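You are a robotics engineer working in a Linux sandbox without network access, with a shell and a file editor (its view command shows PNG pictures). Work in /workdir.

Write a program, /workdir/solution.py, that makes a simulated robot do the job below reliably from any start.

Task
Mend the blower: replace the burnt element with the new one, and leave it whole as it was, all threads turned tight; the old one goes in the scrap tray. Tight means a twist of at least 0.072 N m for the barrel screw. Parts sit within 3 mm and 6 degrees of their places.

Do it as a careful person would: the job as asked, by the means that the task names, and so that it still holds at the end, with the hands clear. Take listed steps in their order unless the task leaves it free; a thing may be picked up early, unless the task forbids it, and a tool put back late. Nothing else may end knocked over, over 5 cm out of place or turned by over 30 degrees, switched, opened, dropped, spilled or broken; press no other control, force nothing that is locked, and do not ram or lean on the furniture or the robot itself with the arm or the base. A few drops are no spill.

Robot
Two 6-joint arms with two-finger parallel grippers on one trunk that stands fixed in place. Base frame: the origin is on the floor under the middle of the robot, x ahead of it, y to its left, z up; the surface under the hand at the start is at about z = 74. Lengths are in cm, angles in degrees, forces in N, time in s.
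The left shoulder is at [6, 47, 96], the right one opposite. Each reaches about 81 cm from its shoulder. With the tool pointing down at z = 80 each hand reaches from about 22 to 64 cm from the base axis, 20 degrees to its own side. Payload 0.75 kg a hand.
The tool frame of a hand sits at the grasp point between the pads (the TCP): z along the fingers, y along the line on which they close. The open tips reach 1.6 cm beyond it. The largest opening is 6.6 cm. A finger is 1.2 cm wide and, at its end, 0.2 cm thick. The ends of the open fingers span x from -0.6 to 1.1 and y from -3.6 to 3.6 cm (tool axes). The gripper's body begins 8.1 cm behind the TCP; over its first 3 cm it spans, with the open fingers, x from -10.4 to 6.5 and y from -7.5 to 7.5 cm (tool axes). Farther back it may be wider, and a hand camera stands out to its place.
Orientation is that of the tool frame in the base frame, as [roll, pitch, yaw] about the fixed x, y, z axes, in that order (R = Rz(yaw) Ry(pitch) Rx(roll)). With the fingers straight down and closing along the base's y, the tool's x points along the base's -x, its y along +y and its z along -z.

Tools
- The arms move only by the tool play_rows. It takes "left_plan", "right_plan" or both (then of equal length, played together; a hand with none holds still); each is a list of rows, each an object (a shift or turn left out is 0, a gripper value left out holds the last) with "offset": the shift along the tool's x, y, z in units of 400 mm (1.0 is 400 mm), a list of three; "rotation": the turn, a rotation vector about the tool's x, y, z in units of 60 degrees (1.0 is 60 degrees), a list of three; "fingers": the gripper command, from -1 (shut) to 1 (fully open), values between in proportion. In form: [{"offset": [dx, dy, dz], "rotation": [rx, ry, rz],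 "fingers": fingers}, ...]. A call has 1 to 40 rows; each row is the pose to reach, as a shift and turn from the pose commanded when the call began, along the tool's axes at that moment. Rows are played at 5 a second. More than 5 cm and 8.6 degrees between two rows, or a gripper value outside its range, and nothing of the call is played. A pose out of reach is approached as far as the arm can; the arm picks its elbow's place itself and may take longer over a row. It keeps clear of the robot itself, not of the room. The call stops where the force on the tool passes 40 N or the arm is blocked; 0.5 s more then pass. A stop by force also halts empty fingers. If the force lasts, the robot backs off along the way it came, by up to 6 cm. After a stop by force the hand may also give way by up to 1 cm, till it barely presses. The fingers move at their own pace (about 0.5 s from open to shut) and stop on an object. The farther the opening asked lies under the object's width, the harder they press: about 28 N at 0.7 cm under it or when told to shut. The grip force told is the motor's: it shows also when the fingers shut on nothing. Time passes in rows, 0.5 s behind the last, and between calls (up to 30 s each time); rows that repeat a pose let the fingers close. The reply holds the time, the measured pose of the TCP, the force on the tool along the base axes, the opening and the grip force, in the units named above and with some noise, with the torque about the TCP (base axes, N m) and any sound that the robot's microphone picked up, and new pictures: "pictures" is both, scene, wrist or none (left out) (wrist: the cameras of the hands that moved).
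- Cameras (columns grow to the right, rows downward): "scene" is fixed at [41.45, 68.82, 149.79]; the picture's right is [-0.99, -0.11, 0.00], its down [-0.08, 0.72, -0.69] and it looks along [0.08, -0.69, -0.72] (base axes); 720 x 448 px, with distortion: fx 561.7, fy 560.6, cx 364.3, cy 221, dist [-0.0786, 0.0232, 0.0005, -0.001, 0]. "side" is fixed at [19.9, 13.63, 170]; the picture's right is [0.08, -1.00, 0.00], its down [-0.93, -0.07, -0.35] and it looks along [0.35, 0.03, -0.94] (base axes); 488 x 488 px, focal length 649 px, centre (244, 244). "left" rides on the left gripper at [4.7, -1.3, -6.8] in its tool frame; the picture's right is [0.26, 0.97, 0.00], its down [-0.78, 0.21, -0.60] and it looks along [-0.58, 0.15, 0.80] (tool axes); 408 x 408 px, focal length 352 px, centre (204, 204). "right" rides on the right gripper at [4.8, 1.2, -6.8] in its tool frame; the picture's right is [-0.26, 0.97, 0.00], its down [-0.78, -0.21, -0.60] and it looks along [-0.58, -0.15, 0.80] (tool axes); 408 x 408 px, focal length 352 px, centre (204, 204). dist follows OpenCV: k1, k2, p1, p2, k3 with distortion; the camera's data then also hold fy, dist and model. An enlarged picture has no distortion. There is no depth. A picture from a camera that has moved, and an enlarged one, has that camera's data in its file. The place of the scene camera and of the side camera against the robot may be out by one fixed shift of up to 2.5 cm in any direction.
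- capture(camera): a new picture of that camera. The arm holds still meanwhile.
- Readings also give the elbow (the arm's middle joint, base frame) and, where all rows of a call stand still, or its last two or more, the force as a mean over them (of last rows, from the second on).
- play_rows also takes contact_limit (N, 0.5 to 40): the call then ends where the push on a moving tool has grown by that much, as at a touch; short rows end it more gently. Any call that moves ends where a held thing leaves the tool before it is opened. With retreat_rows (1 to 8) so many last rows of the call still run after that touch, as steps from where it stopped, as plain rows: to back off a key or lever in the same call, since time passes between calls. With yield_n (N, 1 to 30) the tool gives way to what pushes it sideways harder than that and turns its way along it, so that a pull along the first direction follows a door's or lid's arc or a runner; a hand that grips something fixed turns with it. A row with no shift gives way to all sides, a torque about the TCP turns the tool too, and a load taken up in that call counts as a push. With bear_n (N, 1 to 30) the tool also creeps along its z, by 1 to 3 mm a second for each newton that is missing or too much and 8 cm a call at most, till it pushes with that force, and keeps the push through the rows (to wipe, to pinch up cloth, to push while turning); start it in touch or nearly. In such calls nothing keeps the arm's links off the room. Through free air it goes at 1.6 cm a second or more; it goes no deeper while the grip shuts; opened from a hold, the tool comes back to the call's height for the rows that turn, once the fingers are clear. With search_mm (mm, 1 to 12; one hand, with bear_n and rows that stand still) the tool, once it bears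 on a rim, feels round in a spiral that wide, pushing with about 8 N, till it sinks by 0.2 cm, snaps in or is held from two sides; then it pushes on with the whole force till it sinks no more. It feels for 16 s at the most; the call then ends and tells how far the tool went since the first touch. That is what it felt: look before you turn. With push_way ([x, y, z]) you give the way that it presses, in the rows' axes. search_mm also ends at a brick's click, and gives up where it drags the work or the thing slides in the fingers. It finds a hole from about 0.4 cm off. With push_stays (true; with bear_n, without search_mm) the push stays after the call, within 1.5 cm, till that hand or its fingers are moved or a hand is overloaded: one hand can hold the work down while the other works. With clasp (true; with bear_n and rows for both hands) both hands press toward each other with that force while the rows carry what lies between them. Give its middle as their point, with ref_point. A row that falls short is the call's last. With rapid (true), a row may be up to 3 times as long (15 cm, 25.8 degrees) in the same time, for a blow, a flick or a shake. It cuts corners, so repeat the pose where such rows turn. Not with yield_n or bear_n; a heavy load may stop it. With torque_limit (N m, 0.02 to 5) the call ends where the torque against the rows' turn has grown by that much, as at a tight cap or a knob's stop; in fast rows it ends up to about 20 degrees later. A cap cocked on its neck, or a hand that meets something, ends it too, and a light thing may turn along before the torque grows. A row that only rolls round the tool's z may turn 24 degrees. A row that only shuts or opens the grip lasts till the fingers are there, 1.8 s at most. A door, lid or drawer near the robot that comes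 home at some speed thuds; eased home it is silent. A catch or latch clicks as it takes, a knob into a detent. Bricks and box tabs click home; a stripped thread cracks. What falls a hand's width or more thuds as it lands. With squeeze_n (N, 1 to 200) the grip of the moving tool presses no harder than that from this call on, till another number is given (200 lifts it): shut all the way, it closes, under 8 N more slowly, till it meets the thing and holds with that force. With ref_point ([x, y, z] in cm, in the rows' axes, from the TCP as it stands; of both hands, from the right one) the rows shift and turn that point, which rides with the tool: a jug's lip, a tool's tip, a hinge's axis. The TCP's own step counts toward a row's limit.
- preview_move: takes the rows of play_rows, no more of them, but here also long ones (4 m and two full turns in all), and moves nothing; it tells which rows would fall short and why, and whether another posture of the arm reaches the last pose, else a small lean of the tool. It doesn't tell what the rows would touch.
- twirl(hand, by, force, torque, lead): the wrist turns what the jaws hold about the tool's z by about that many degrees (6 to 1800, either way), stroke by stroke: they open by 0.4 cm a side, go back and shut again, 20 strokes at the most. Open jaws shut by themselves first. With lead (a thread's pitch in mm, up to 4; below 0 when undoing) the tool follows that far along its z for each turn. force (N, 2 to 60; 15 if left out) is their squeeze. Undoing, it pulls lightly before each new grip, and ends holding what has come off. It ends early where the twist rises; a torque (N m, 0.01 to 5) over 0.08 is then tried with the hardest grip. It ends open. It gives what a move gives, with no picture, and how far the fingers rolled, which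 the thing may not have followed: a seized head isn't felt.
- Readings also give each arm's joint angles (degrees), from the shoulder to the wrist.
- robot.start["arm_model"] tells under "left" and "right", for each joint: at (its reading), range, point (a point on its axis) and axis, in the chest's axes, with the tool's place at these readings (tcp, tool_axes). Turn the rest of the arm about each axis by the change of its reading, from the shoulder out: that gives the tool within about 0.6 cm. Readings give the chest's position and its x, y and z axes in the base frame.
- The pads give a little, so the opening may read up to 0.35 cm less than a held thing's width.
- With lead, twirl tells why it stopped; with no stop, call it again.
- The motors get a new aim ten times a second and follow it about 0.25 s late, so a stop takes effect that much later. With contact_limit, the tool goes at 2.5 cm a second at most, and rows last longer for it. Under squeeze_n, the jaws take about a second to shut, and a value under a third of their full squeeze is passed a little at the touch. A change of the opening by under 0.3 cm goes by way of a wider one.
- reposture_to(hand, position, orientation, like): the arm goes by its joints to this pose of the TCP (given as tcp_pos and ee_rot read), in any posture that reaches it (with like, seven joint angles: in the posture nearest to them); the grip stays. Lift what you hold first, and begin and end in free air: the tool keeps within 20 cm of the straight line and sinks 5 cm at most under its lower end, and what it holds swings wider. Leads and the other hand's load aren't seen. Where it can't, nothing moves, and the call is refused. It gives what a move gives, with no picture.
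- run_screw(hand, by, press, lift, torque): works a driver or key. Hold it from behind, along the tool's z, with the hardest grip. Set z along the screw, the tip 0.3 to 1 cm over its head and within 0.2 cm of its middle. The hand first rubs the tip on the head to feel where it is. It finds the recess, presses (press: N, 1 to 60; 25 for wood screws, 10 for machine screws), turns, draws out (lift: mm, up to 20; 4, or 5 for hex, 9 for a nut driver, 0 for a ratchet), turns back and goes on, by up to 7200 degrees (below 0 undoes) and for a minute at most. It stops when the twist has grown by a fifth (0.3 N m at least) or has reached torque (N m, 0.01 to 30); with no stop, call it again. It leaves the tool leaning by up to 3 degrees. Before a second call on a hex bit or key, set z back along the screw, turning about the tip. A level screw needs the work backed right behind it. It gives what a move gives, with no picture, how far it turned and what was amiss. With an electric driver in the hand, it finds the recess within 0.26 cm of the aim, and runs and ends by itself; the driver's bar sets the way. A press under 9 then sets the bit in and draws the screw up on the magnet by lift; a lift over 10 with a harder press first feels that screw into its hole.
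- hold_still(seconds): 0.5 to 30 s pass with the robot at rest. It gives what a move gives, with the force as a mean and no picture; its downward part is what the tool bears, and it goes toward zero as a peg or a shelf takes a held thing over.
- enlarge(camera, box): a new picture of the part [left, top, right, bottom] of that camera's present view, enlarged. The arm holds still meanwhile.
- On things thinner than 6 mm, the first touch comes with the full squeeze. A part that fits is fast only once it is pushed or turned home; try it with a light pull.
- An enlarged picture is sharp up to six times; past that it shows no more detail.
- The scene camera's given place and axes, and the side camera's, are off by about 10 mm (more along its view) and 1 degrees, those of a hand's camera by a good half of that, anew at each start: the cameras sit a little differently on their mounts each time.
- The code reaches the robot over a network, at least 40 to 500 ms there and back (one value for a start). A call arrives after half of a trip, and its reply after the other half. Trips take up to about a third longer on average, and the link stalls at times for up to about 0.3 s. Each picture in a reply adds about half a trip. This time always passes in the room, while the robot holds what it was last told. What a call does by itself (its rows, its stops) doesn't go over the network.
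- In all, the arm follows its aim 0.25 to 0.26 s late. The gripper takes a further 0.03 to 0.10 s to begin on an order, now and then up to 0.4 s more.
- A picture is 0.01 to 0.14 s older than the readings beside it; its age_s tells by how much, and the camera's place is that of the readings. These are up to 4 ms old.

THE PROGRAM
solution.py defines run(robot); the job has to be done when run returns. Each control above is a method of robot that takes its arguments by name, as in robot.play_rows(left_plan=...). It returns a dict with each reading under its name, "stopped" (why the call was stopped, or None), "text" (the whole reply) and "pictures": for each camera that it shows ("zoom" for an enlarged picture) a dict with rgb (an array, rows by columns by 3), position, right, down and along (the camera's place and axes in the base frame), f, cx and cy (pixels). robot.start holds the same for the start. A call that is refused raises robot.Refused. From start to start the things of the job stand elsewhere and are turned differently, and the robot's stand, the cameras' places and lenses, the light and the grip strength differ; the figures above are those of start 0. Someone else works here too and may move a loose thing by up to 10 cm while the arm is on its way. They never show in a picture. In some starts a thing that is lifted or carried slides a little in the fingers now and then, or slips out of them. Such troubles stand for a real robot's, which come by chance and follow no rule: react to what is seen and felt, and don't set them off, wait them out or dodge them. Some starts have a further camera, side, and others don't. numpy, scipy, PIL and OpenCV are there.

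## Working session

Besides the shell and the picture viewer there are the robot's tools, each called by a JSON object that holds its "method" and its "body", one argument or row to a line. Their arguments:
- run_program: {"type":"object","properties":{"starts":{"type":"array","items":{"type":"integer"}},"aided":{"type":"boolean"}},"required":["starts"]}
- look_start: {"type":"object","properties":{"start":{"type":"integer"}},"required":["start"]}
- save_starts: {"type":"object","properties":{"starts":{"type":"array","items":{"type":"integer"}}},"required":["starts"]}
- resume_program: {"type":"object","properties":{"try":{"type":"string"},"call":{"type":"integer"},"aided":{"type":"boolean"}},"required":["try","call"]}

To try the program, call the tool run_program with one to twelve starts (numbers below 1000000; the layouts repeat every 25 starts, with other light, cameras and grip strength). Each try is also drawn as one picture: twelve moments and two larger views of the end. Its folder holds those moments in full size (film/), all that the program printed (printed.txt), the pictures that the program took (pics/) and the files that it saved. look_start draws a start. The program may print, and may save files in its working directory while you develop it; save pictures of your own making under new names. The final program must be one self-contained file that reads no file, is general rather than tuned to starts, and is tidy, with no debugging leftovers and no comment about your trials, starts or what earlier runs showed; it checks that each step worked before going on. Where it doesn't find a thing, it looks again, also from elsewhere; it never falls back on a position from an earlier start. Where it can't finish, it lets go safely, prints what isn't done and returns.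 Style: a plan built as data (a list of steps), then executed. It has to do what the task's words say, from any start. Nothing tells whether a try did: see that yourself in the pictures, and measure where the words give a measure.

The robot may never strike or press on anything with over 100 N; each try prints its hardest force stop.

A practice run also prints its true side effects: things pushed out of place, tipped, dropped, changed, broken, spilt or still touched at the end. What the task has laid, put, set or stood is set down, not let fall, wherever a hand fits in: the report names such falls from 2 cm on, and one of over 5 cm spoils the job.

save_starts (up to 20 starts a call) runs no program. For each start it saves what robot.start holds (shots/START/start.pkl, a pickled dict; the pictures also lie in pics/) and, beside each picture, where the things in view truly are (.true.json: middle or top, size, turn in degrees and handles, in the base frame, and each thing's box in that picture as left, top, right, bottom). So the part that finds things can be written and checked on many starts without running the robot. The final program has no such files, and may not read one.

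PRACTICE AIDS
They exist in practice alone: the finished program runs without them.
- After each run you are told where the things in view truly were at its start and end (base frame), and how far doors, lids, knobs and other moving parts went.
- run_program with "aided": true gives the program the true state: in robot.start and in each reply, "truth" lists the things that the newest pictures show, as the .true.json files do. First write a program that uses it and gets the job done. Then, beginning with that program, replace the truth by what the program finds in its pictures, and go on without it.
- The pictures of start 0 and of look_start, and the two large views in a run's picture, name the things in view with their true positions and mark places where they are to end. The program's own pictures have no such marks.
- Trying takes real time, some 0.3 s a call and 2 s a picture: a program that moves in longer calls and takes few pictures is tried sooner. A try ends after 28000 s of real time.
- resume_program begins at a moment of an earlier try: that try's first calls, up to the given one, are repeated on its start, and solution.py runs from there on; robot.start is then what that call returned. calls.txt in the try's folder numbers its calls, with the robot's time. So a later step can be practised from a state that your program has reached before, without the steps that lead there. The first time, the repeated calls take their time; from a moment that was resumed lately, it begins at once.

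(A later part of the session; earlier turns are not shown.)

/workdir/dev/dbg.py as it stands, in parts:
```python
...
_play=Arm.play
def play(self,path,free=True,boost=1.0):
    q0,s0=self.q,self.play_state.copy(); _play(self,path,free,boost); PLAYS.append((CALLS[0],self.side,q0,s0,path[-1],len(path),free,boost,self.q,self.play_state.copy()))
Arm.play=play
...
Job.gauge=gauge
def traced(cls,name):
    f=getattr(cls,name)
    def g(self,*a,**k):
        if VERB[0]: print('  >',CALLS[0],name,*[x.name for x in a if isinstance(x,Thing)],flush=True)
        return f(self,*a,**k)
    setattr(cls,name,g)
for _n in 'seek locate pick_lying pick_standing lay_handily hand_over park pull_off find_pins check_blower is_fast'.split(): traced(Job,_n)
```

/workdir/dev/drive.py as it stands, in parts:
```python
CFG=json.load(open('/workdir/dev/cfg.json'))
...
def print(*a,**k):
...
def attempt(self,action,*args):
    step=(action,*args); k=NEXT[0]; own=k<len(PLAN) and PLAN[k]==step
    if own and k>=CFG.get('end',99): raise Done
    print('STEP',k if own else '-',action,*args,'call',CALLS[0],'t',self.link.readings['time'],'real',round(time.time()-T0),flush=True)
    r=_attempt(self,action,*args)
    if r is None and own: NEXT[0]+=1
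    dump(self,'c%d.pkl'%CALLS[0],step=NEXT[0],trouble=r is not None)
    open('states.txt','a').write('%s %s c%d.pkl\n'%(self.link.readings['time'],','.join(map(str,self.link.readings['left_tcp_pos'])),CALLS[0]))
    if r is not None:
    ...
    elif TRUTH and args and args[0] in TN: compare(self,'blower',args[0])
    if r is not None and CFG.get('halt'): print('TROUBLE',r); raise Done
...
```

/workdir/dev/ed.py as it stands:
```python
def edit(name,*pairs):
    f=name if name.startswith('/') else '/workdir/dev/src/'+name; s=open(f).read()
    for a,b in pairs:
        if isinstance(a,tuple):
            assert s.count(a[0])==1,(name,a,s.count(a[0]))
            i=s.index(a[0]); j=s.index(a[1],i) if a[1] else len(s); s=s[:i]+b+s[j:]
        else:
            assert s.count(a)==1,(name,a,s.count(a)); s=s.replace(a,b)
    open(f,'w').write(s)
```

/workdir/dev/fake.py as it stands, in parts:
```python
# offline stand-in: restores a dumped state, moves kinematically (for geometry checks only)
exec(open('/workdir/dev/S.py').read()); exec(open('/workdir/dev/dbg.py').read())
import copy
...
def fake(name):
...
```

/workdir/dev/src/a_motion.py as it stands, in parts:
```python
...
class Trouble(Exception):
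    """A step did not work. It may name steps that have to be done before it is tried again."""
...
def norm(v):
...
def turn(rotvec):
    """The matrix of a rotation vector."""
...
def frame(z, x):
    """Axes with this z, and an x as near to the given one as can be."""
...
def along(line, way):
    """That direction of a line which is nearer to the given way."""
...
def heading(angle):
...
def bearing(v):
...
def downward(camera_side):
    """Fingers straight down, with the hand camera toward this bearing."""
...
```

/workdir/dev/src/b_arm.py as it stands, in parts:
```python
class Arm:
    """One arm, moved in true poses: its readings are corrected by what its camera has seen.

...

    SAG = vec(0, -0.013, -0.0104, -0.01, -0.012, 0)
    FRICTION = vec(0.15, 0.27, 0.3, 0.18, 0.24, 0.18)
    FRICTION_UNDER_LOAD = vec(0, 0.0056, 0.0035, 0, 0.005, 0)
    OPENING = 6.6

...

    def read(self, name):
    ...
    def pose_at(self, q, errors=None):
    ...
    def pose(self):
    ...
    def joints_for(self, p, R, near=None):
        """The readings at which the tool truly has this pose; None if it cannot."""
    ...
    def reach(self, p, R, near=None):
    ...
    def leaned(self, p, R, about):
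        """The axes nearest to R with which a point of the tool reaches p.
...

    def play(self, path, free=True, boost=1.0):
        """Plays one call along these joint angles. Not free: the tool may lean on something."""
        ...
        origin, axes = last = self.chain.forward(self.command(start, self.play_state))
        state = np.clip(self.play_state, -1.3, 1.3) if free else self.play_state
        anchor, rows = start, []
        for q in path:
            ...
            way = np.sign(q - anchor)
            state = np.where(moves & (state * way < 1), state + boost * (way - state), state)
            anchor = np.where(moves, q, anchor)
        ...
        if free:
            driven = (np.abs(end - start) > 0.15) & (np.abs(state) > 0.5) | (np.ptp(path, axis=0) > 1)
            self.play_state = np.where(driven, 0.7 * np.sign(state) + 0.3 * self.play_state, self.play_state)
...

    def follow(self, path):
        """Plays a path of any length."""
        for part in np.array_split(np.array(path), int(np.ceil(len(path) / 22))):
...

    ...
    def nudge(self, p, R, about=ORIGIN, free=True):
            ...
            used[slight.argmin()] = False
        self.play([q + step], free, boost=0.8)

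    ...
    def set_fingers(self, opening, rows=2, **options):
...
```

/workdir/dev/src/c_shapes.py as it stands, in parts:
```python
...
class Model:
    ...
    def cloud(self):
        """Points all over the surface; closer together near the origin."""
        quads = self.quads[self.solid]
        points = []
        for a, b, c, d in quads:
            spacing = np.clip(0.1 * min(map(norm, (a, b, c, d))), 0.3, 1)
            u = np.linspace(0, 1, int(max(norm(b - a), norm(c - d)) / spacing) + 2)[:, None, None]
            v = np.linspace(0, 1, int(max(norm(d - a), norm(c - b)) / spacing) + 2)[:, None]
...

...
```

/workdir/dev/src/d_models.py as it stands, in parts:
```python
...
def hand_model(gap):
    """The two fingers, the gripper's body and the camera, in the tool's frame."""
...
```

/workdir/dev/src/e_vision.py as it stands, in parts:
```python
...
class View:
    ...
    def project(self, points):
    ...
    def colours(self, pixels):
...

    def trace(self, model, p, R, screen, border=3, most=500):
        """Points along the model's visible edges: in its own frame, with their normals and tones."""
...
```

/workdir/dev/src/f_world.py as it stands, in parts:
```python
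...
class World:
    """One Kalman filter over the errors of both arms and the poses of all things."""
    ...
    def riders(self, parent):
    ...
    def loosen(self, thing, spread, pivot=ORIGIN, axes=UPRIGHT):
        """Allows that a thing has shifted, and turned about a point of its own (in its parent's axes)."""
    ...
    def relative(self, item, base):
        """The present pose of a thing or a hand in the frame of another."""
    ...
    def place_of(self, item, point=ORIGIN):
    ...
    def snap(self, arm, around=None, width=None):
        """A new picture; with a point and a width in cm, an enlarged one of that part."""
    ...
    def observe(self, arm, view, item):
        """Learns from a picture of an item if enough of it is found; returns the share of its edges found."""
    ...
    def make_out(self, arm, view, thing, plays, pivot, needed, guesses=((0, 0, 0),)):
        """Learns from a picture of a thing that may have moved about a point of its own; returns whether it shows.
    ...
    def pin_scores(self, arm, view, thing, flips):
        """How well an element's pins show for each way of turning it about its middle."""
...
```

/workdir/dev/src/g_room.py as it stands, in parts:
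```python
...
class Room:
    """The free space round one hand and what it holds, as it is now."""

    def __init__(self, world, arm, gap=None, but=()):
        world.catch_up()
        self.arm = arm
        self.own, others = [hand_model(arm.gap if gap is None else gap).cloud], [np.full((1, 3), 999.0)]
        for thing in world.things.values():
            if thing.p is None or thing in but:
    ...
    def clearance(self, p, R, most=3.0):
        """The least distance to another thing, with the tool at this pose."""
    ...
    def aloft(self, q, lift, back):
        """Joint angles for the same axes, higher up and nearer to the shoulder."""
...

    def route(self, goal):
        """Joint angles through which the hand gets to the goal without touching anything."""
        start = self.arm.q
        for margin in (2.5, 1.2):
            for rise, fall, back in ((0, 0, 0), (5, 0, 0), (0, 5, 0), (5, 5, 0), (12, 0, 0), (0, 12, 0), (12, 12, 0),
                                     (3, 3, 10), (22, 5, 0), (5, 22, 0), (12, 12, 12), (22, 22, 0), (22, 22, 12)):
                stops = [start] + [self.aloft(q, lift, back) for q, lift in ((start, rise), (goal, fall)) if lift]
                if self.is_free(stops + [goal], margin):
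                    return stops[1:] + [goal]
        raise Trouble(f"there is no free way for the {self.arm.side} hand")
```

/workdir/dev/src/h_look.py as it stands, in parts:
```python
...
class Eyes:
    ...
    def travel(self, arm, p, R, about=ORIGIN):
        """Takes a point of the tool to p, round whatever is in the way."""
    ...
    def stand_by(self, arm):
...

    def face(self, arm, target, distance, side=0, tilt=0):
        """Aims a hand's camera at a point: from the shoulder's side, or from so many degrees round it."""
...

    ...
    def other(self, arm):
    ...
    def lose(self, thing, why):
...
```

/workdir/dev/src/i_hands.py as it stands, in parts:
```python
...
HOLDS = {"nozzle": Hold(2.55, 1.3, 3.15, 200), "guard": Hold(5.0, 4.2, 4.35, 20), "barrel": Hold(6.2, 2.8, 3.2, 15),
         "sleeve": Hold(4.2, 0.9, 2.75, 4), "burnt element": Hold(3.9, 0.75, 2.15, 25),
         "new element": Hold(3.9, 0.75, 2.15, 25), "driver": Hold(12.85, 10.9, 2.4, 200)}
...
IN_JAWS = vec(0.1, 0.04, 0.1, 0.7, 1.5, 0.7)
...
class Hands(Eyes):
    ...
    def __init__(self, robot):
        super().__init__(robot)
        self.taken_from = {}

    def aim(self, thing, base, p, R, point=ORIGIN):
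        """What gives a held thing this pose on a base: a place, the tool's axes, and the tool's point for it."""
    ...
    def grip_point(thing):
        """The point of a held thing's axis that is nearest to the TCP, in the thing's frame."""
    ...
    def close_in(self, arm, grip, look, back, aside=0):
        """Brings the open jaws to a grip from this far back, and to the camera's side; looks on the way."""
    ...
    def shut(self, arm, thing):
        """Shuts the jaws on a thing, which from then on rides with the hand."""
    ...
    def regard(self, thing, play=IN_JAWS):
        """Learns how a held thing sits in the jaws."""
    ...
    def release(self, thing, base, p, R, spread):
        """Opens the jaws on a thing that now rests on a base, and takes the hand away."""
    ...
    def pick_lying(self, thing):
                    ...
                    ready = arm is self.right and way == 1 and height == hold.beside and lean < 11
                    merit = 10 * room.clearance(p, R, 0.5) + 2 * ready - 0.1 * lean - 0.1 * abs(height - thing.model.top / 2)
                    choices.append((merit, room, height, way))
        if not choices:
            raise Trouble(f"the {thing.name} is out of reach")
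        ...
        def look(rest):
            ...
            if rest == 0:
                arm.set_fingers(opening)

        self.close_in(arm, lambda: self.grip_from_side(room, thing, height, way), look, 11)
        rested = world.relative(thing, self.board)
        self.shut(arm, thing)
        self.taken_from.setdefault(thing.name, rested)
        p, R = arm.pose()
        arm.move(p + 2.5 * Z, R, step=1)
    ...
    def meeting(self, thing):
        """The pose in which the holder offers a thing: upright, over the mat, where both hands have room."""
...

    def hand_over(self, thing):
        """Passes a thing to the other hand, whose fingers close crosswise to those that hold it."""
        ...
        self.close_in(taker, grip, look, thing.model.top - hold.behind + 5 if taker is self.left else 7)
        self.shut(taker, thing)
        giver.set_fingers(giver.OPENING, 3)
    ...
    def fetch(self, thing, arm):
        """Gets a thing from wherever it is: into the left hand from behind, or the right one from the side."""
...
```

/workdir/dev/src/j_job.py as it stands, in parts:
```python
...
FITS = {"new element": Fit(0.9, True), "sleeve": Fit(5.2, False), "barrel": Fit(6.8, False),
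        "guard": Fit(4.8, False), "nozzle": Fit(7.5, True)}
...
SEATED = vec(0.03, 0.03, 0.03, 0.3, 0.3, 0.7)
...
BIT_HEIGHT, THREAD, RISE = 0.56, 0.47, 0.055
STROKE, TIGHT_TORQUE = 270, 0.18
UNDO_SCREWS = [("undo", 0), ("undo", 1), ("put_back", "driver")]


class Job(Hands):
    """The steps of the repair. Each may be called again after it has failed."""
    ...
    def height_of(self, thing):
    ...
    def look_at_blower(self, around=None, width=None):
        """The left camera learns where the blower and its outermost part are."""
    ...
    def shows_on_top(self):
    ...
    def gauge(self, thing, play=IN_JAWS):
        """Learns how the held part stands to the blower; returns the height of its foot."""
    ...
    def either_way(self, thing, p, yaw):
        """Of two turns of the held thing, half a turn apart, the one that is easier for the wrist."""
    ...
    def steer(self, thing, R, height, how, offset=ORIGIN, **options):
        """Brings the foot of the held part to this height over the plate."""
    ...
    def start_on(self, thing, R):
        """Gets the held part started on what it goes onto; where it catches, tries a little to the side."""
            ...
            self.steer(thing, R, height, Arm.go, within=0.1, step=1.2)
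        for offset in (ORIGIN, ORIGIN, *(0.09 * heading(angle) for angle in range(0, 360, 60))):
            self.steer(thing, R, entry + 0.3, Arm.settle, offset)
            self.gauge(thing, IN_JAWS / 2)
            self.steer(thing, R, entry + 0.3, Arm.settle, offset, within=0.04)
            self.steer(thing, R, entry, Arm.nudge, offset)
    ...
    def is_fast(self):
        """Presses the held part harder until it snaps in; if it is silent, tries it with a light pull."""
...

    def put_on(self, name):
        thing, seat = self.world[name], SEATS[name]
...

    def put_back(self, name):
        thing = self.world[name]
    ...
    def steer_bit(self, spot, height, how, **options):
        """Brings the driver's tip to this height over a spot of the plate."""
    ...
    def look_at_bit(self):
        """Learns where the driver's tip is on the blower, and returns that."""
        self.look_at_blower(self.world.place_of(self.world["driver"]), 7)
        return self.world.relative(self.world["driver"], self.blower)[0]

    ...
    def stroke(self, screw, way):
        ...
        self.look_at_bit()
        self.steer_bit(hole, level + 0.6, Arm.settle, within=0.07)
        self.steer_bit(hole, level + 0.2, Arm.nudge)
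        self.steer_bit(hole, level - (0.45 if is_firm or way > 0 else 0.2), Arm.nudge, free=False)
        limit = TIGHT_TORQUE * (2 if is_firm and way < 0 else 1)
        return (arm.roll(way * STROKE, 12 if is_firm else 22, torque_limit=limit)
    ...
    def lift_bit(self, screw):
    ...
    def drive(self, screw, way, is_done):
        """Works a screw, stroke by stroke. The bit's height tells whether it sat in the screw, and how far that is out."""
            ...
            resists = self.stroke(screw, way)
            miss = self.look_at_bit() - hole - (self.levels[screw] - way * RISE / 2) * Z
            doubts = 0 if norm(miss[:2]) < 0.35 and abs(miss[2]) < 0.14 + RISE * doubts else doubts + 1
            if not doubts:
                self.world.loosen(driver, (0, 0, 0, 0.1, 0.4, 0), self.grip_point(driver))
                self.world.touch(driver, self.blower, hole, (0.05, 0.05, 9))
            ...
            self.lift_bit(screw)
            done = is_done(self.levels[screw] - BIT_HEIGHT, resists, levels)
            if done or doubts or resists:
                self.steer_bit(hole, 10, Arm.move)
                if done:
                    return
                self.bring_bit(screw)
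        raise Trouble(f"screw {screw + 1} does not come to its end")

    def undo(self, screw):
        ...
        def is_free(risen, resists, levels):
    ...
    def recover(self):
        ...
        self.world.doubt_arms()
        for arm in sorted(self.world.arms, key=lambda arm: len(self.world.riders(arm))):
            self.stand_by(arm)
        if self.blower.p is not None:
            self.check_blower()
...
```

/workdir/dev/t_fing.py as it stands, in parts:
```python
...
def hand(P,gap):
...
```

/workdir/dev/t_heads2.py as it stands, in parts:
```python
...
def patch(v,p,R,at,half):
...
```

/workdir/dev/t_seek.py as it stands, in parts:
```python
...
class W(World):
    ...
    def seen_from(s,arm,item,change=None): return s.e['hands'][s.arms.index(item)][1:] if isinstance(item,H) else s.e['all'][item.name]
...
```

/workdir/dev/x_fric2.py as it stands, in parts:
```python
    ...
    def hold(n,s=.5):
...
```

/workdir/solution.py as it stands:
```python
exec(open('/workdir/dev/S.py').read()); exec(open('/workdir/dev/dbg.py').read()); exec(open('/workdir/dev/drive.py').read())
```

View /workdir/pics/b.png

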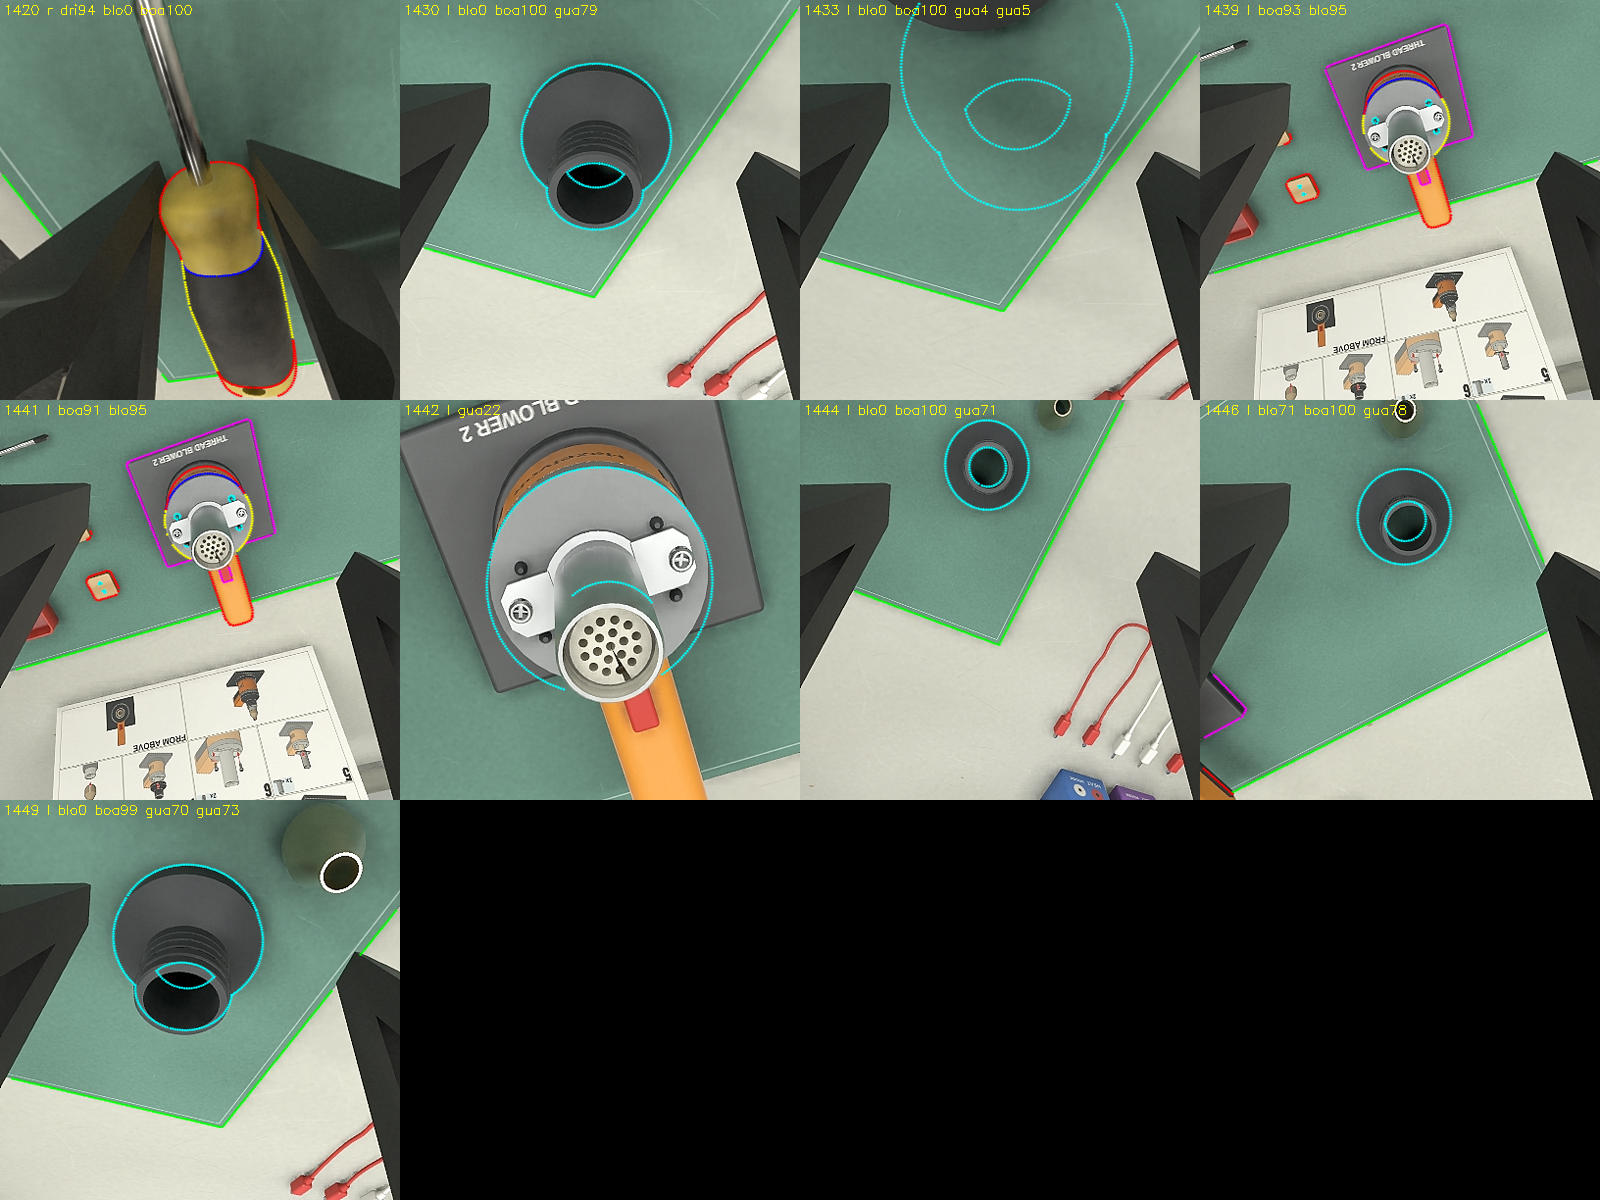

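View /workdir/pics/a.png

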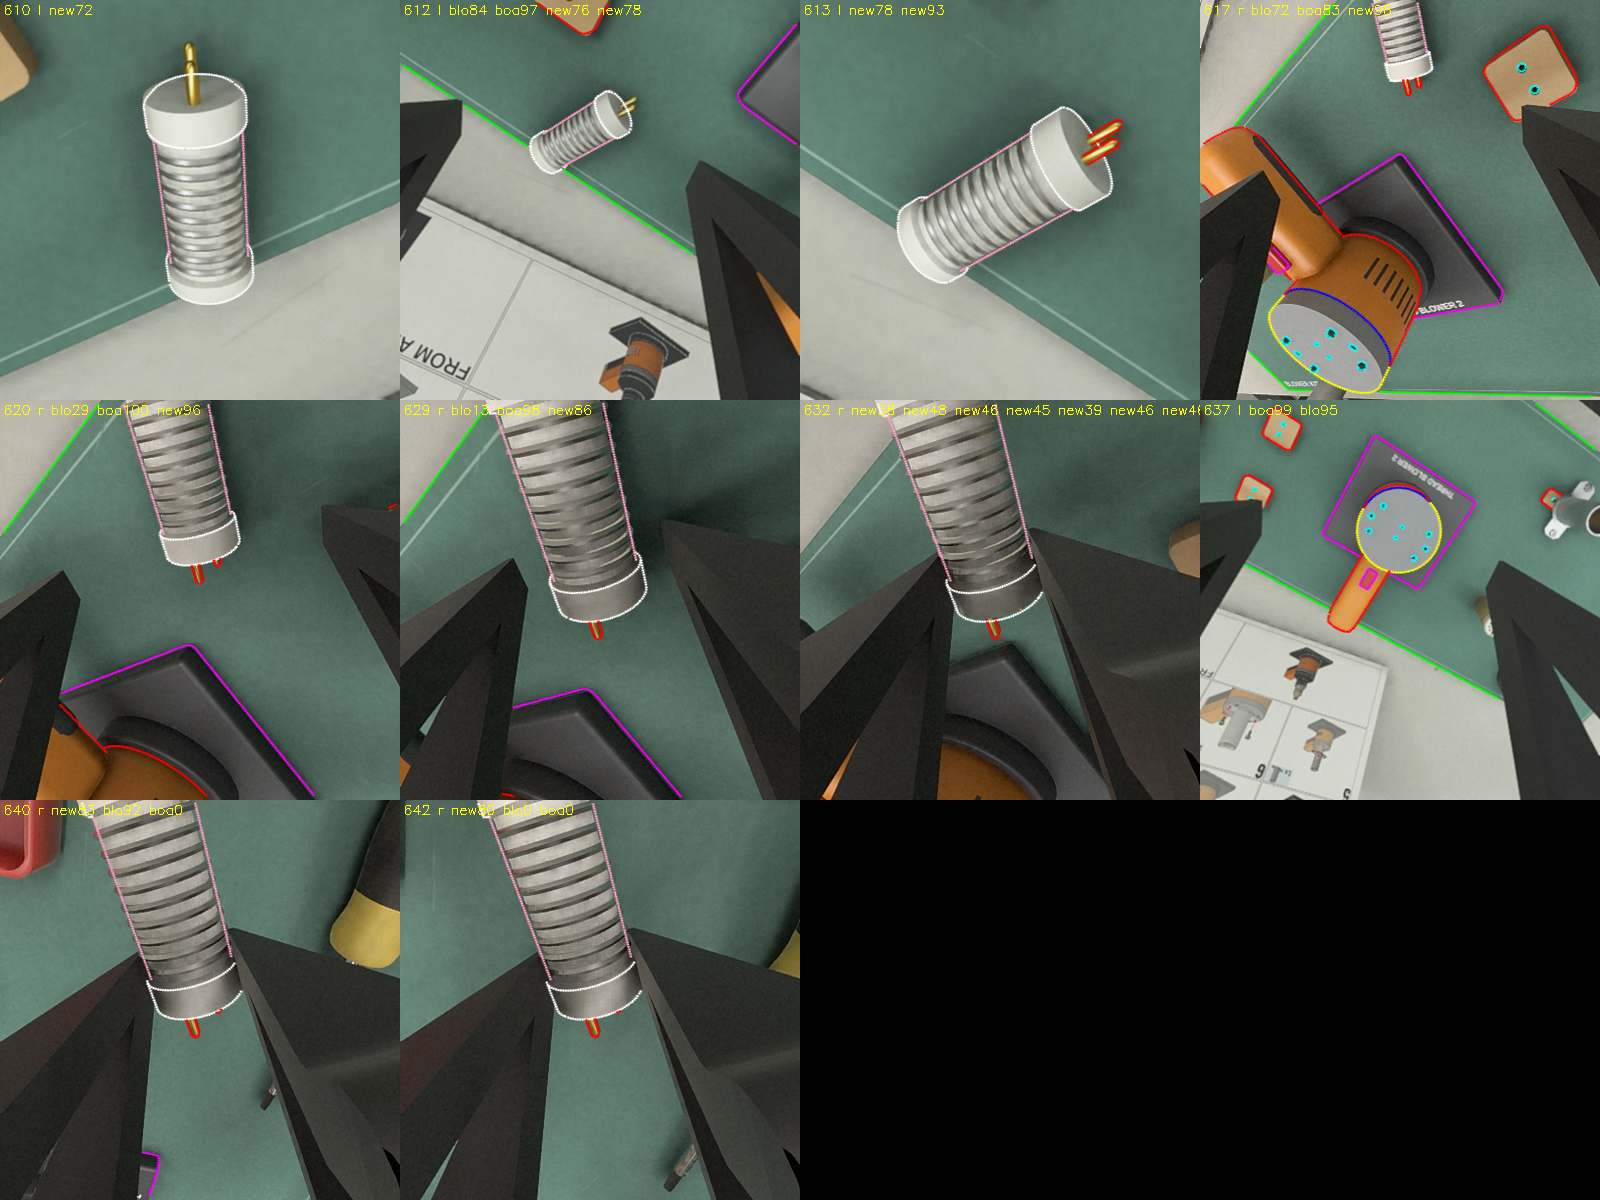

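```bash
cd /workdir; cp -r dev/src dev/src_bak3; python3 - <<'E'
exec(open('/workdir/dev/ed.py').read())
edit('b_arm.py',
("    FRICTION = vec(0.15, 0.27, 0.3, 0.18, 0.24, 0.18)\n    FRICTION_UNDER_LOAD = vec(0, 0.0056, 0.0035, 0, 0.005, 0)\n",
 "    FRICTION = vec(0.15, 0.27, 0.2, 0.12, 0.15, 0.14)\n    FRICTION_UNDER_LOAD = vec(0, 0.0056, 0.0025, 0, 0.003, 0)\n"),
("def play(self, path, free=True, boost=1.0):","def play(self, path, free=True):"),
("        state = np.clip(self.play_state, -1.3, 1.3) if free else self.play_state\n","        state = np.zeros(6) if free else self.play_state\n"),
("state + boost * (way - state), state)","way, state)"),
(("            driven = (np.abs(end - start) > 0.15)","\n    def follow"),
'''            driven = (np.abs(end - start) > 0.08) | (np.ptp(path, axis=0) > 1)
            likely = np.where(driven, np.where(state, state, np.sign(end - start)), np.clip(self.play_state, -1, 1))
            self.play_state += (0.4 if len(path) == 1 else 0.7) * (likely - self.play_state)
'''),
("self.play([q + step], free, boost=0.8)","self.play([q + step], free)"))
edit('c_shapes.py',
('''        """Points all over the surface; closer together near the origin."""
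        quads = self.quads[self.solid]
        points = []
        for a, b, c, d in quads:
            spacing = np.clip(0.1 * min(map(norm, (a, b, c, d))), 0.3, 1)
''','''        """Points all over the surface; closer together on small faces and near the origin."""
        points = []
        for a, b, c, d in self.quads[self.solid]:
            spacing = np.clip(0.1 * min(map(norm, (a, b, c, d, c - a))), 0.3, 1)
'''))
edit('e_vision.py',
("    def trace(self, model,",'''    def patch(self, p, R, half):
        """The brightness on a square round the origin of a frame's xy plane, as if seen from straight above."""
        x, y = np.meshgrid(*[np.arange(-half, half + 0.01, 0.04)] * 2)
        return self.colours(self.project(np.dstack([x, y, 0 * x]) @ R.T + p)).mean(axis=2)

    def trace(self, model,'''))
edit('g_room.py',
(("    def route(self, goal):",None),'''    def route(self, goal):
        """Joint angles through which the hand gets to the goal without touching anything."""
        here = self.arm.q
        p, R = self.arm.pose_at(here)
        drawn_back = [self.arm.joints_for(p - by * R[:, 2], R, here) for by in (3, 8)]
        starts = [[here]] + [[here, q] for q in drawn_back if q is not None]
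        for margin, start, (rise, fall, back) in itertools.product((2.5, 1.2), starts, self.DETOURS):
            stops = start + [self.aloft(q, lift, back) for q, lift in ((start[-1], rise), (goal, fall)) if lift]
            if self.is_free(stops + [goal], margin):
                return stops[1:] + [goal]
        raise Trouble(f"there is no free way for the {self.arm.side} hand")
'''),
('''as it is now."""

''','''as it is now."""

    # How far a way rises at its start, falls at its end, and keeps back toward the shoulder.
    DETOURS = [(0, 0, 0), (5, 0, 0), (0, 5, 0), (5, 5, 0), (12, 0, 0), (0, 12, 0), (12, 12, 0), (3, 3, 10),
               (22, 5, 0), (5, 22, 0), (12, 12, 12), (22, 22, 0), (22, 22, 12)]

'''))
edit('i_hands.py',
("        self.taken_from = {}\n","        self.taken_from = {}\n        self.failed_grips = collections.Counter()\n"),
(("                    merit = 10 * room.clearance(p, R, 0.5)","        if not choices:"),
'''                    merit = (10 * room.clearance(p, R, 0.5) + 2 * ready - 3 * self.failed_grips[arm.side, height, way]
                             - 0.1 * lean - 0.1 * abs(height - thing.model.top / 2))
                    choices.append((merit, room, height, way))
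'''),
("                arm.set_fingers(opening)\n","                arm.set_fingers(opening)\n                self.failed_grips[arm.side, height, way] += 1\n"),
("        self.taken_from.setdefault(thing.name, rested)\n","        self.failed_grips.clear()\n        self.taken_from.setdefault(thing.name, rested)\n"),
(("    def hand_over(self, thing):","        self.shut(taker, thing)"),'''    def offer(self, thing):
        """Holds a thing out to the other hand."""
        taker = self.other(thing.parent)
        self.stand_by(taker)
        taker.set_fingers(taker.OPENING)
        self.travel(thing.parent, *self.meeting(thing))
        self.regard(thing)

    def crosswise_grip(self, thing):
        """The other hand's grip on an offered thing: its fingers close crosswise to those that hold it."""
        (p, R), hold, across = self.world.relative(thing, None), HOLDS[thing.name], thing.parent.pose()[1][:, 1]
        if thing.parent is self.right:
            return p + R[:, 2] * hold.behind, frame(-R[:, 2], along(across, self.left.chain.shoulder - p))
        ahead = frame(R[:, 2], along(across, p - self.right.chain.shoulder))[:, 0]
        return p + R[:, 2] * hold.beside - 0.4 * ahead, frame(ahead, -R[:, 2])

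    def shows_to_taker(self, thing):
        """The other hand's camera learns where an offered thing is."""
        taker = self.other(thing.parent)
        self.see(taker, thing.parent)
        plays = 2 * IN_JAWS, 5 * IN_JAWS
        return self.world.make_out(taker, self.view, thing, plays, self.grip_point(thing), WELL_SEEN)

    def sight_pins(self, thing):
        """The right camera learns how the pins of the element in the left hand are rolled."""
        world, arm = self.world, self.right
        self.offer(thing)
        p, R = self.crosswise_grip(thing)
        self.travel(arm, p - 6 * R[:, 2], R)
        self.shows_to_taker(thing)
        self.view = world.snap(arm, world.place_of(thing), 5)
        rolls = [turn(Z * roll) for roll in range(-90, 90, 10)]
        scores = world.pin_scores(arm, self.view, thing, rolls)
        thing.R = thing.R @ rolls[scores.argmax()]
        world.loosen(thing, (0, 0, 0, 0, 0, 8), axes=thing.R)
        if scores.max() < 0.35 or world.observe(arm, self.view, thing) < WELL_SEEN:
            raise Trouble(f"the {thing.name} does not show its pins")
        self.stand_by(arm)

    def hand_over(self, thing):
        """Passes a thing to the other hand."""
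        giver, taker = thing.parent, self.other(thing.parent)
        self.offer(thing)

        def look(rest):
            if not self.shows_to_taker(thing) and rest:
                raise Trouble(f"the {taker.side} camera does not show the {thing.name}")
            if not rest:
                self.see(giver, thing, taker)

        back = thing.model.top - HOLDS[thing.name].behind + 5 if taker is self.left else 7
        self.close_in(taker, lambda: self.crosswise_grip(thing), look, back)
'''))
edit('j_job.py',
("STROKE, TIGHT_TORQUE = 270, 0.18\n","STROKE, TIGHT_TORQUE = 270, 0.18\n# The height of a tight screw's top.\nHEAD_HEIGHT = 0.77\nTRIAL_OFFSETS = [ORIGIN, ORIGIN] + [0.09 * heading(angle) for angle in range(0, 360, 60)]\n"),
("        for offset in (ORIGIN, ORIGIN, *(0.09 * heading(angle) for angle in range(0, 360, 60))):\n","        for offset in TRIAL_OFFSETS:\n"),
("entry + 0.3, Arm.settle, offset, within=0.04)","entry + 0.3, Arm.settle, offset, within=0.05)"),
(("    def put_on(self, name):","    def put_back"),'''    def press_down(self, thing, R, offset=ORIGIN):
        for height in (0, -0.3):
            self.steer(thing, R, SEATS[thing.name] + height, Arm.nudge, offset, free=False)

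    def is_down(self, thing):
        return self.gauge(thing, IN_JAWS * (1, 1, 3, 1, 1, 1)) < SEATS[thing.name] + 0.2

    def screw_heads(self, risen, half):
        """What the present picture shows where the heads of the barrel's screws are if they stand upright."""
        p, R = self.world.seen_from(self.left, self.world["barrel"])
        return [self.view.patch(p + R @ (hole + (HEAD_HEIGHT + risen) * Z), R, half) for hole in SCREW_HOLES]

    def seat_barrel(self, barrel):
        """Lowers the barrel until both its screws stand in their holes. One that misses tips over, and looks different."""
        for offset in 2 * TRIAL_OFFSETS:
            self.steer(barrel, UPRIGHT, 1.3, Arm.go, within=0.2, step=0.7)
            self.gauge(barrel)
            hanging = self.screw_heads(0, 0.32)
            self.steer(barrel, UPRIGHT, 0.95, Arm.settle, offset / 2, within=0.06)
            self.steer(barrel, UPRIGHT, 0.45, Arm.nudge, offset / 2)
            self.press_down(barrel, UPRIGHT)
            if not self.is_down(barrel):
                continue
            if all(cv2.matchTemplate(now, before, cv2.TM_CCOEFF_NORMED).max() > 0.58
                   for now, before in zip(self.screw_heads(THREAD, 0.52), hanging)):
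                return True
        return False

    def seat(self, thing, R):
        """Takes a part that is started all the way down; returns whether it is home."""
        seat = SEATS[thing.name]
        if self.height_of(thing) > seat + 1.5:
            self.steer(thing, R, seat + 1.2, Arm.move, step=0.7)
            self.gauge(thing)
            self.steer(thing, R, seat + 1.1, Arm.settle, within=0.06)
            self.steer(thing, R, seat + 0.5, Arm.nudge)
        self.press_down(thing, R)
        return self.is_fast() if FITS[thing.name].snaps else self.is_down(thing)

    def put_on(self, name):
        thing, R = self.world[name], UPRIGHT
        self.fetch(thing, self.left)
        if name == "new element":
            self.sight_pins(thing)
            R = self.either_way(thing, ORIGIN, 0)
        self.link.sounds.clear()
        self.start_on(thing, R)
        if not (self.seat_barrel(thing) if name == "barrel" else self.seat(thing, R)):
            raise Trouble(f"the {name} does not go home")
        self.release(thing, self.blower, SEATS[name] * Z, R, SEATED)
        if not self.shows_on_top():
            self.lose(thing, "does not show on its seat")

'''),
('''        self.look_at_blower(self.world.place_of(self.world["driver"]), 7)
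''','''        if min(self.look_at_blower(self.world.place_of(self.world["driver"]), 7)) < 0.3:
            raise Trouble("the barrel does not show beside the driver's tip")
'''),
(("        self.steer_bit(hole, level + 0.6, Arm.settle, within=0.07)","        limit = TIGHT_TORQUE"),
'''        for tries_left in (3, 2, 1, 0):
            self.steer_bit(hole, level + 0.6, Arm.settle, within=0.09)
            self.steer_bit(hole, level + 0.2, Arm.nudge)
            self.steer_bit(hole, level - (0.45 if is_firm or way > 0 else 0.2), Arm.nudge, free=False)
            miss = self.world.relative(self.world["driver"], self.blower)[0] - hole - level * Z
            if norm(miss[:2]) < 0.18 and miss[2] < 0.18 or not tries_left:
                break
            self.lift_bit(screw)
'''),
(("            miss = self.look_at_bit() - hole","            if not doubts:"),
'''            tip = self.look_at_bit() - hole
            sat = (norm(tip[:2]) < 0.35 and -0.2 < tip[2] - BIT_HEIGHT < THREAD + 0.2
                   and abs(tip[2] - self.levels[screw] + way * RISE / 2) < 0.14 + RISE * doubts)
            doubts = 0 if sat else doubts + 1
'''),
("            if not doubts:\n","            if sat:\n"),
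("            done = is_done(self.levels[screw] - BIT_HEIGHT, resists, levels)\n            if done or doubts or resists:\n",
 "            done = sat and is_done(self.levels[screw] - BIT_HEIGHT, resists, levels)\n            if done or resists or not sat:\n"),
("                if done:\n                    return\n","                if done:\n                    return\n                if doubts > 5:\n                    break\n"))
edit('/workdir/dev/dbg.py',
("def play(self,path,free=True,boost=1.0):\n    q0,s0=self.q,self.play_state.copy(); _play(self,path,free,boost);","def play(self,path,free=True):\n    q0,s0=self.q,self.play_state.copy(); boost=1; _play(self,path,free);"),
("find_pins check_blower is_fast'","find_pins check_blower is_fast seat_barrel sight_pins'"),
("def traced(cls,name):",'''_pins=Job.sight_pins
def sight_pins(self,thing):
    r0=bearing(thing.R[:,0]); ps=World.pin_scores; sc=[]
    World.pin_scores=lambda *a:(sc.append(ps(*a)),sc[-1])[1]
    try: _pins(self,thing)
    finally: World.pin_scores=ps; print('   pins',CALLS[0],'roll %.1f -> %.1f'%(r0,bearing(thing.R[:,0])),sc,[round(i[5],2) for e in LOG[-2:] for i in e['items']])
Job.sight_pins=sight_pins
_heads=Job.screw_heads; HANG=[]
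def screw_heads(self,risen,half):
    h=_heads(self,risen,half)
    if risen: print('   heads',CALLS[0],[round(float(cv2.matchTemplate(a,b,cv2.TM_CCOEFF_NORMED).max()),2) for a,b in zip(h,HANG)],SCREWS)
    else: HANG[:]=h
    return h
Job.screw_heads=screw_heads
def traced(cls,name):'''))
edit('/workdir/dev/drive.py',("    if own and k>=CFG.get('end',99): raise Done\n","    if own and k>=CFG.get('end',99) or time.time()-T0>CFG.get('cap',3300): raise Done\n"))
E
python3 dev/lint.py; python3 - <<'E'
exec(open('/workdir/dev/fake.py').read())
print({k:len(m.cloud) for k,m in MODELS.items()},len(hand_model(3).cloud))
import subprocess
for run in sorted(glob.glob('/workdir/runs/069*')):
    L=open(run+'/log.txt').read().split('\n')
    for i,l in enumerate(L):
        if 'no free way for the right' in l:
            c=L[i-1].split()[-1]; job=fake(os.path.basename(run)+'/c%s.pkl'%c); t=time.time()
            try: job.stand_by(job.right); r='ok'
            except Trouble as e: r=e
            print(run[-2:],c,r,round(time.time()-t,2),L[i-1][:100])
E
```

```text
unused look_over None
2175 lines; longest 129 ; over 120: 8
{'board': 974, 'blower': 5203, 'burnt element': 528, 'new element': 544, 'sleeve': 1014, 'barrel': 1714, 'guard': 2572, 'nozzle': 570, 'driver': 1466, 'tray': 944} 6479
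54 481 there is no free way for the right hand 3.45    at undo:258 > drive:249 > bring_bit:192 > fetch:322 > hand_over:289 > stand_by:50 > travel:44 > r
70 1104 there is no free way for the right hand 3.15    at tighten:262 > drive:249 > bring_bit:192 > fetch:322 > hand_over:289 > stand_by:50 > travel:44 
70 2008 there is no free way for the right hand 4.04    at tighten:262 > drive:249 > bring_bit:192 > fetch:322 > hand_over:289 > stand_by:50 > travel:44 
71 246 ok 4.8    at undo:258 > drive:249 > bring_bit:192 > fetch:322 > hand_over:289 > stand_by:50 > travel:44 > r
71 547 ok 4.67    at undo:258 > drive:249 > bring_bit:192 > fetch:322 > hand_over:289 > stand_by:50 > travel:44 > r
71 799 ok 4.4    at undo:258 > drive:249 > bring_bit:192 > fetch:322 > hand_over:289 > stand_by:50 > travel:44 > r
```

```bash
cd /workdir; python3 - <<'E'
exec(open('/workdir/dev/fake.py').read())
for nm in ('069_start70/c1104.pkl','069_start54/c481.pkl'):
    job=fake(nm); A=job.right; room=Room(job.world,A); here=A.q; p,R=A.pose()
    spot=A.chain.shoulder+vec(24,-0.4*A.chain.shoulder[1],10); G=downward(bearing(A.chain.shoulder-spot)); goal=A.reach(spot,A.leaned(spot,G,ORIGIN))
    print('here',here,p,R[:,2],'goal',goal,spot,'left',job.left.pose()[0],'clear',room.clearance(p,R),room.height(p,R),'goal clear',room.clearance(*A.pose_at(goal)))
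    for by in (3,8): print(by,A.joints_for(p-by*R[:,2],R,here))
    def prof(stops):
        for a,b in zip(stops,stops[1:]):
            print('   ',np.array([min(room.clearance(*A.pose_at(a+(b-a)*s),5),room.height(*A.pose_at(a+(b-a)*s))) for s in np.linspace(0,1,15)]))
    prof([here,goal]); 
    for lift,back in ((5,0),(12,0),(3,10),(12,12)): q=room.aloft(here,lift,back); print(lift,back,q); prof([here,q,goal])
E
```

```text
here [ 60.24  23.82 139.17  -3.31 -69.7   -8.31] [30.46 -7.84 90.86] [ 0.53  0.84 -0.11] goal [ 40.18  -9.12 101.67  -3.84  84.99   0.97] [ 30.  -28.2 106. ] left [31.33 -6.22 92.35] clear 1.743363191509753 7.187966886241298 goal clear 3.0
3 [ 60.29  20.99 145.38  -3.26 -73.08  -8.29]
8 None
    [1.74 0.09 0.16 0.02 0.03 0.03 0.06 0.07 0.09 0.12 0.09 0.25 2.   3.91 5.  ]
5 0 [ 60.24  12.87 139.49  -3.26 -58.96  -8.41]
    [1.74 1.8  1.87 1.96 1.95 1.94 1.84 1.74 1.63 1.52 1.42 1.11 0.83 0.5  0.25]
    [0.25 0.03 0.03 0.02 0.05 0.01 0.04 0.04 0.08 0.11 0.07 1.51 2.98 4.37 5.  ]
12 0 [ 60.24  -0.28 136.63  -3.1  -42.84  -8.64]
    [1.74 1.92 1.95 1.69 1.42 0.63 0.05 0.1  0.07 0.05 0.05 0.06 0.05 0.03 0.08]
    [0.08 0.06 0.07 0.04 0.07 0.05 0.08 0.12 0.08 0.34 1.92 3.62 4.37 5.   5.  ]
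3 10 [ 60.24  23.82 139.17  -3.31 -69.7   -8.31]
    [1.74 1.74 1.74 1.74 1.74 1.74 1.74 1.74 1.74 1.74 1.74 1.74 1.74 1.74 1.74]
    [1.74 0.09 0.16 0.02 0.03 0.03 0.06 0.07 0.09 0.12 0.09 0.25 2.   3.91 5.  ]
12 12 [ 60.24  23.82 139.17  -3.31 -69.7   -8.31]
    [1.74 1.74 1.74 1.74 1.74 1.74 1.74 1.74 1.74 1.74 1.74 1.74 1.74 1.74 1.74]
    [1.74 0.09 0.16 0.02 0.03 0.03 0.06 0.07 0.09 0.12 0.09 0.25 2.   3.91 5.  ]
here [ 61.71  21.32 142.29  -1.32 -64.59  -7.69] [27.06 -7.6  90.74] [ 0.47  0.88 -0.12] goal [ 37.88  -9.93 101.47  -1.41  90.55   0.66] [ 30.  -28.2 106. ] left [27.55 -5.82 92.12] clear 1.8251584023560308 7.439473706519166 goal clear 3.0
3 [ 61.72  18.36 148.44  -1.31 -67.8   -7.69]
8 None
    [1.83 0.18 0.05 0.03 0.04 0.04 0.06 0.08 0.09 0.09 0.11 0.15 1.95 4.04 5.  ]
5 0 [ 61.71   9.76 142.45  -1.31 -53.17  -7.71]
    [1.83 1.78 1.73 1.71 1.65 1.54 1.44 1.35 1.25 1.15 1.08 1.03 0.83 0.5  0.26]
    [0.26 0.05 0.04 0.04 0.04 0.05 0.05 0.05 0.08 0.08 0.07 1.39 2.97 4.52 5.  ]
12 0 [ 61.71  -3.99 139.26  -1.28 -36.19  -7.75]
    [1.83 1.71 1.55 1.3  1.06 0.62 0.08 0.06 0.07 0.05 0.05 0.02 0.03 0.05 0.2 ]
    [0.2  0.06 0.03 0.05 0.05 0.06 0.04 0.07 0.05 0.09 1.4  3.14 4.42 5.   5.  ]
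3 10 [ 61.71  21.32 142.29  -1.32 -64.59  -7.69]
    [1.83 1.83 1.83 1.83 1.83 1.83 1.83 1.83 1.83 1.83 1.83 1.83 1.83 1.83 1.83]
    [1.83 0.18 0.05 0.03 0.04 0.04 0.06 0.08 0.09 0.09 0.11 0.15 1.95 4.04 5.  ]
12 12 [ 61.71  21.32 142.29  -1.32 -64.59  -7.69]
    [1.83 1.83 1.83 1.83 1.83 1.83 1.83 1.83 1.83 1.83 1.83 1.83 1.83 1.83 1.83]
    [1.83 0.18 0.05 0.03 0.04 0.04 0.06 0.08 0.09 0.09 0.11 0.15 1.95 4.04 5.  ]
```

```bash
cd /workdir; python3 - <<'E'
exec(open('/workdir/dev/ed.py').read())
edit('i_hands.py',("        self.regard(thing)\n        self.stand_by(giver)\n","        self.regard(thing)\n        self.part_hands()\n"),
("            raise Trouble(f\"the {thing.name} does not show its pins\")\n        self.stand_by(arm)\n","            raise Trouble(f\"the {thing.name} does not show its pins\")\n        self.part_hands()\n"))
edit('h_look.py',("    def face(self, arm,",'''    def part_hands(self):
        """Both hands go to stand by; the right one waits for the left if that is in its way."""
        try:
            self.stand_by(self.left)
        except Trouble:
            self.stand_by(self.right)
            self.stand_by(self.left)
        self.stand_by(self.right)

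    def face(self, arm,'''))
E
python3 - <<'E'
exec(open('/workdir/dev/fake.py').read())
for run in sorted(glob.glob('/workdir/runs/069*')):
    L=open(run+'/log.txt').read().split('\n')
    for i,l in enumerate(L):
        if 'no free way for the right' in l:
            c=L[i-1].split()[-1]; job=fake(os.path.basename(run)+'/c%s.pkl'%c); t=time.time(); ro=Room.route; out=[]
            Room.route=lambda s,g:(out.append((s.arm.side,len(r:=ro(s,g)))),r)[1]
            try: job.part_hands(); r='ok'
            except Trouble as e: r=e
            Room.route=ro
            print(run[-2:],c,r,round(time.time()-t,2),out)
E
```

```text
54 481 ok 0.5 [('left', 1), ('right', 1)]
70 1104 ok 0.53 [('left', 1), ('right', 1)]
70 2008 ok 0.45 [('left', 1), ('right', 1)]
71 246 ok 0.43 [('left', 1), ('right', 1)]
71 547 ok 0.43 [('left', 1), ('right', 1)]
71 799 ok 0.43 [('left', 1), ('right', 1)]
```

```bash
cd /workdir; python3 - <<'E'
exec(open('/workdir/dev/ed.py').read())
edit('h_look.py',(("    def part_hands(self):","    def face(self, arm,"),'''    def part_hands(self):
        """Both hands go to stand by. The left one goes first: it is the upper one where they meet."""
        self.stand_by(self.left)
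        self.stand_by(self.right)

'''))
edit('i_hands.py',("        self.regard(thing)\n        self.part_hands()\n","        self.regard(thing)\n        self.stand_by(self.left)\n        self.stand_by(giver)\n"))
edit('j_job.py',("        for arm in sorted(self.world.arms, key=lambda arm: len(self.world.riders(arm))):\n            self.stand_by(arm)\n","        self.part_hands()\n"))
E
python3 dev/lint.py; grep -h "^END" runs/069*/log.txt | cut -c1-100; free -m; echo '{"verb":1}' > dev/cfg.json
```

```text
unused look_over None
2180 lines; longest 129 ; over 120: 8
END call 1552 real 1943 wall 15:35:33 cpu 192 cwd /workdir/runs/069_start51 MB 221 {'play_rows': [11
END call 1395 real 1935 wall 15:34:57 cpu 167 cwd /workdir/runs/069_start52 MB 231 {'play_rows': [10
END call 3450 real 4847 wall 16:23:58 cpu 821 cwd /workdir/runs/069_start53 MB 247 {'play_rows': [25
END call 1083 real 1476 wall 15:27:44 cpu 143 cwd /workdir/runs/069_start54 MB 224 {'play_rows': [82
END call 1878 real 2683 wall 15:47:23 cpu 232 cwd /workdir/runs/069_start58 MB 226 {'play_rows': [14
END call 1634 real 2341 wall 15:41:43 cpu 186 cwd /workdir/runs/069_start63 MB 223 {'play_rows': [12
END call 1469 real 1967 wall 15:35:28 cpu 165 cwd /workdir/runs/069_start67 MB 223 {'play_rows': [11
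END call 2888 real 3490 wall 16:02:14 cpu 398 cwd /workdir/runs/069_start70 MB 243 {'play_rows': [21
END call 1662 real 2358 wall 15:42:27 cpu 245 cwd /workdir/runs/069_start71 MB 221 {'play_rows': [12
               total        used        free      shared  buff/cache   available
Mem:            3984         382        3496          13         352        3602
Swap:              0           0           0
```

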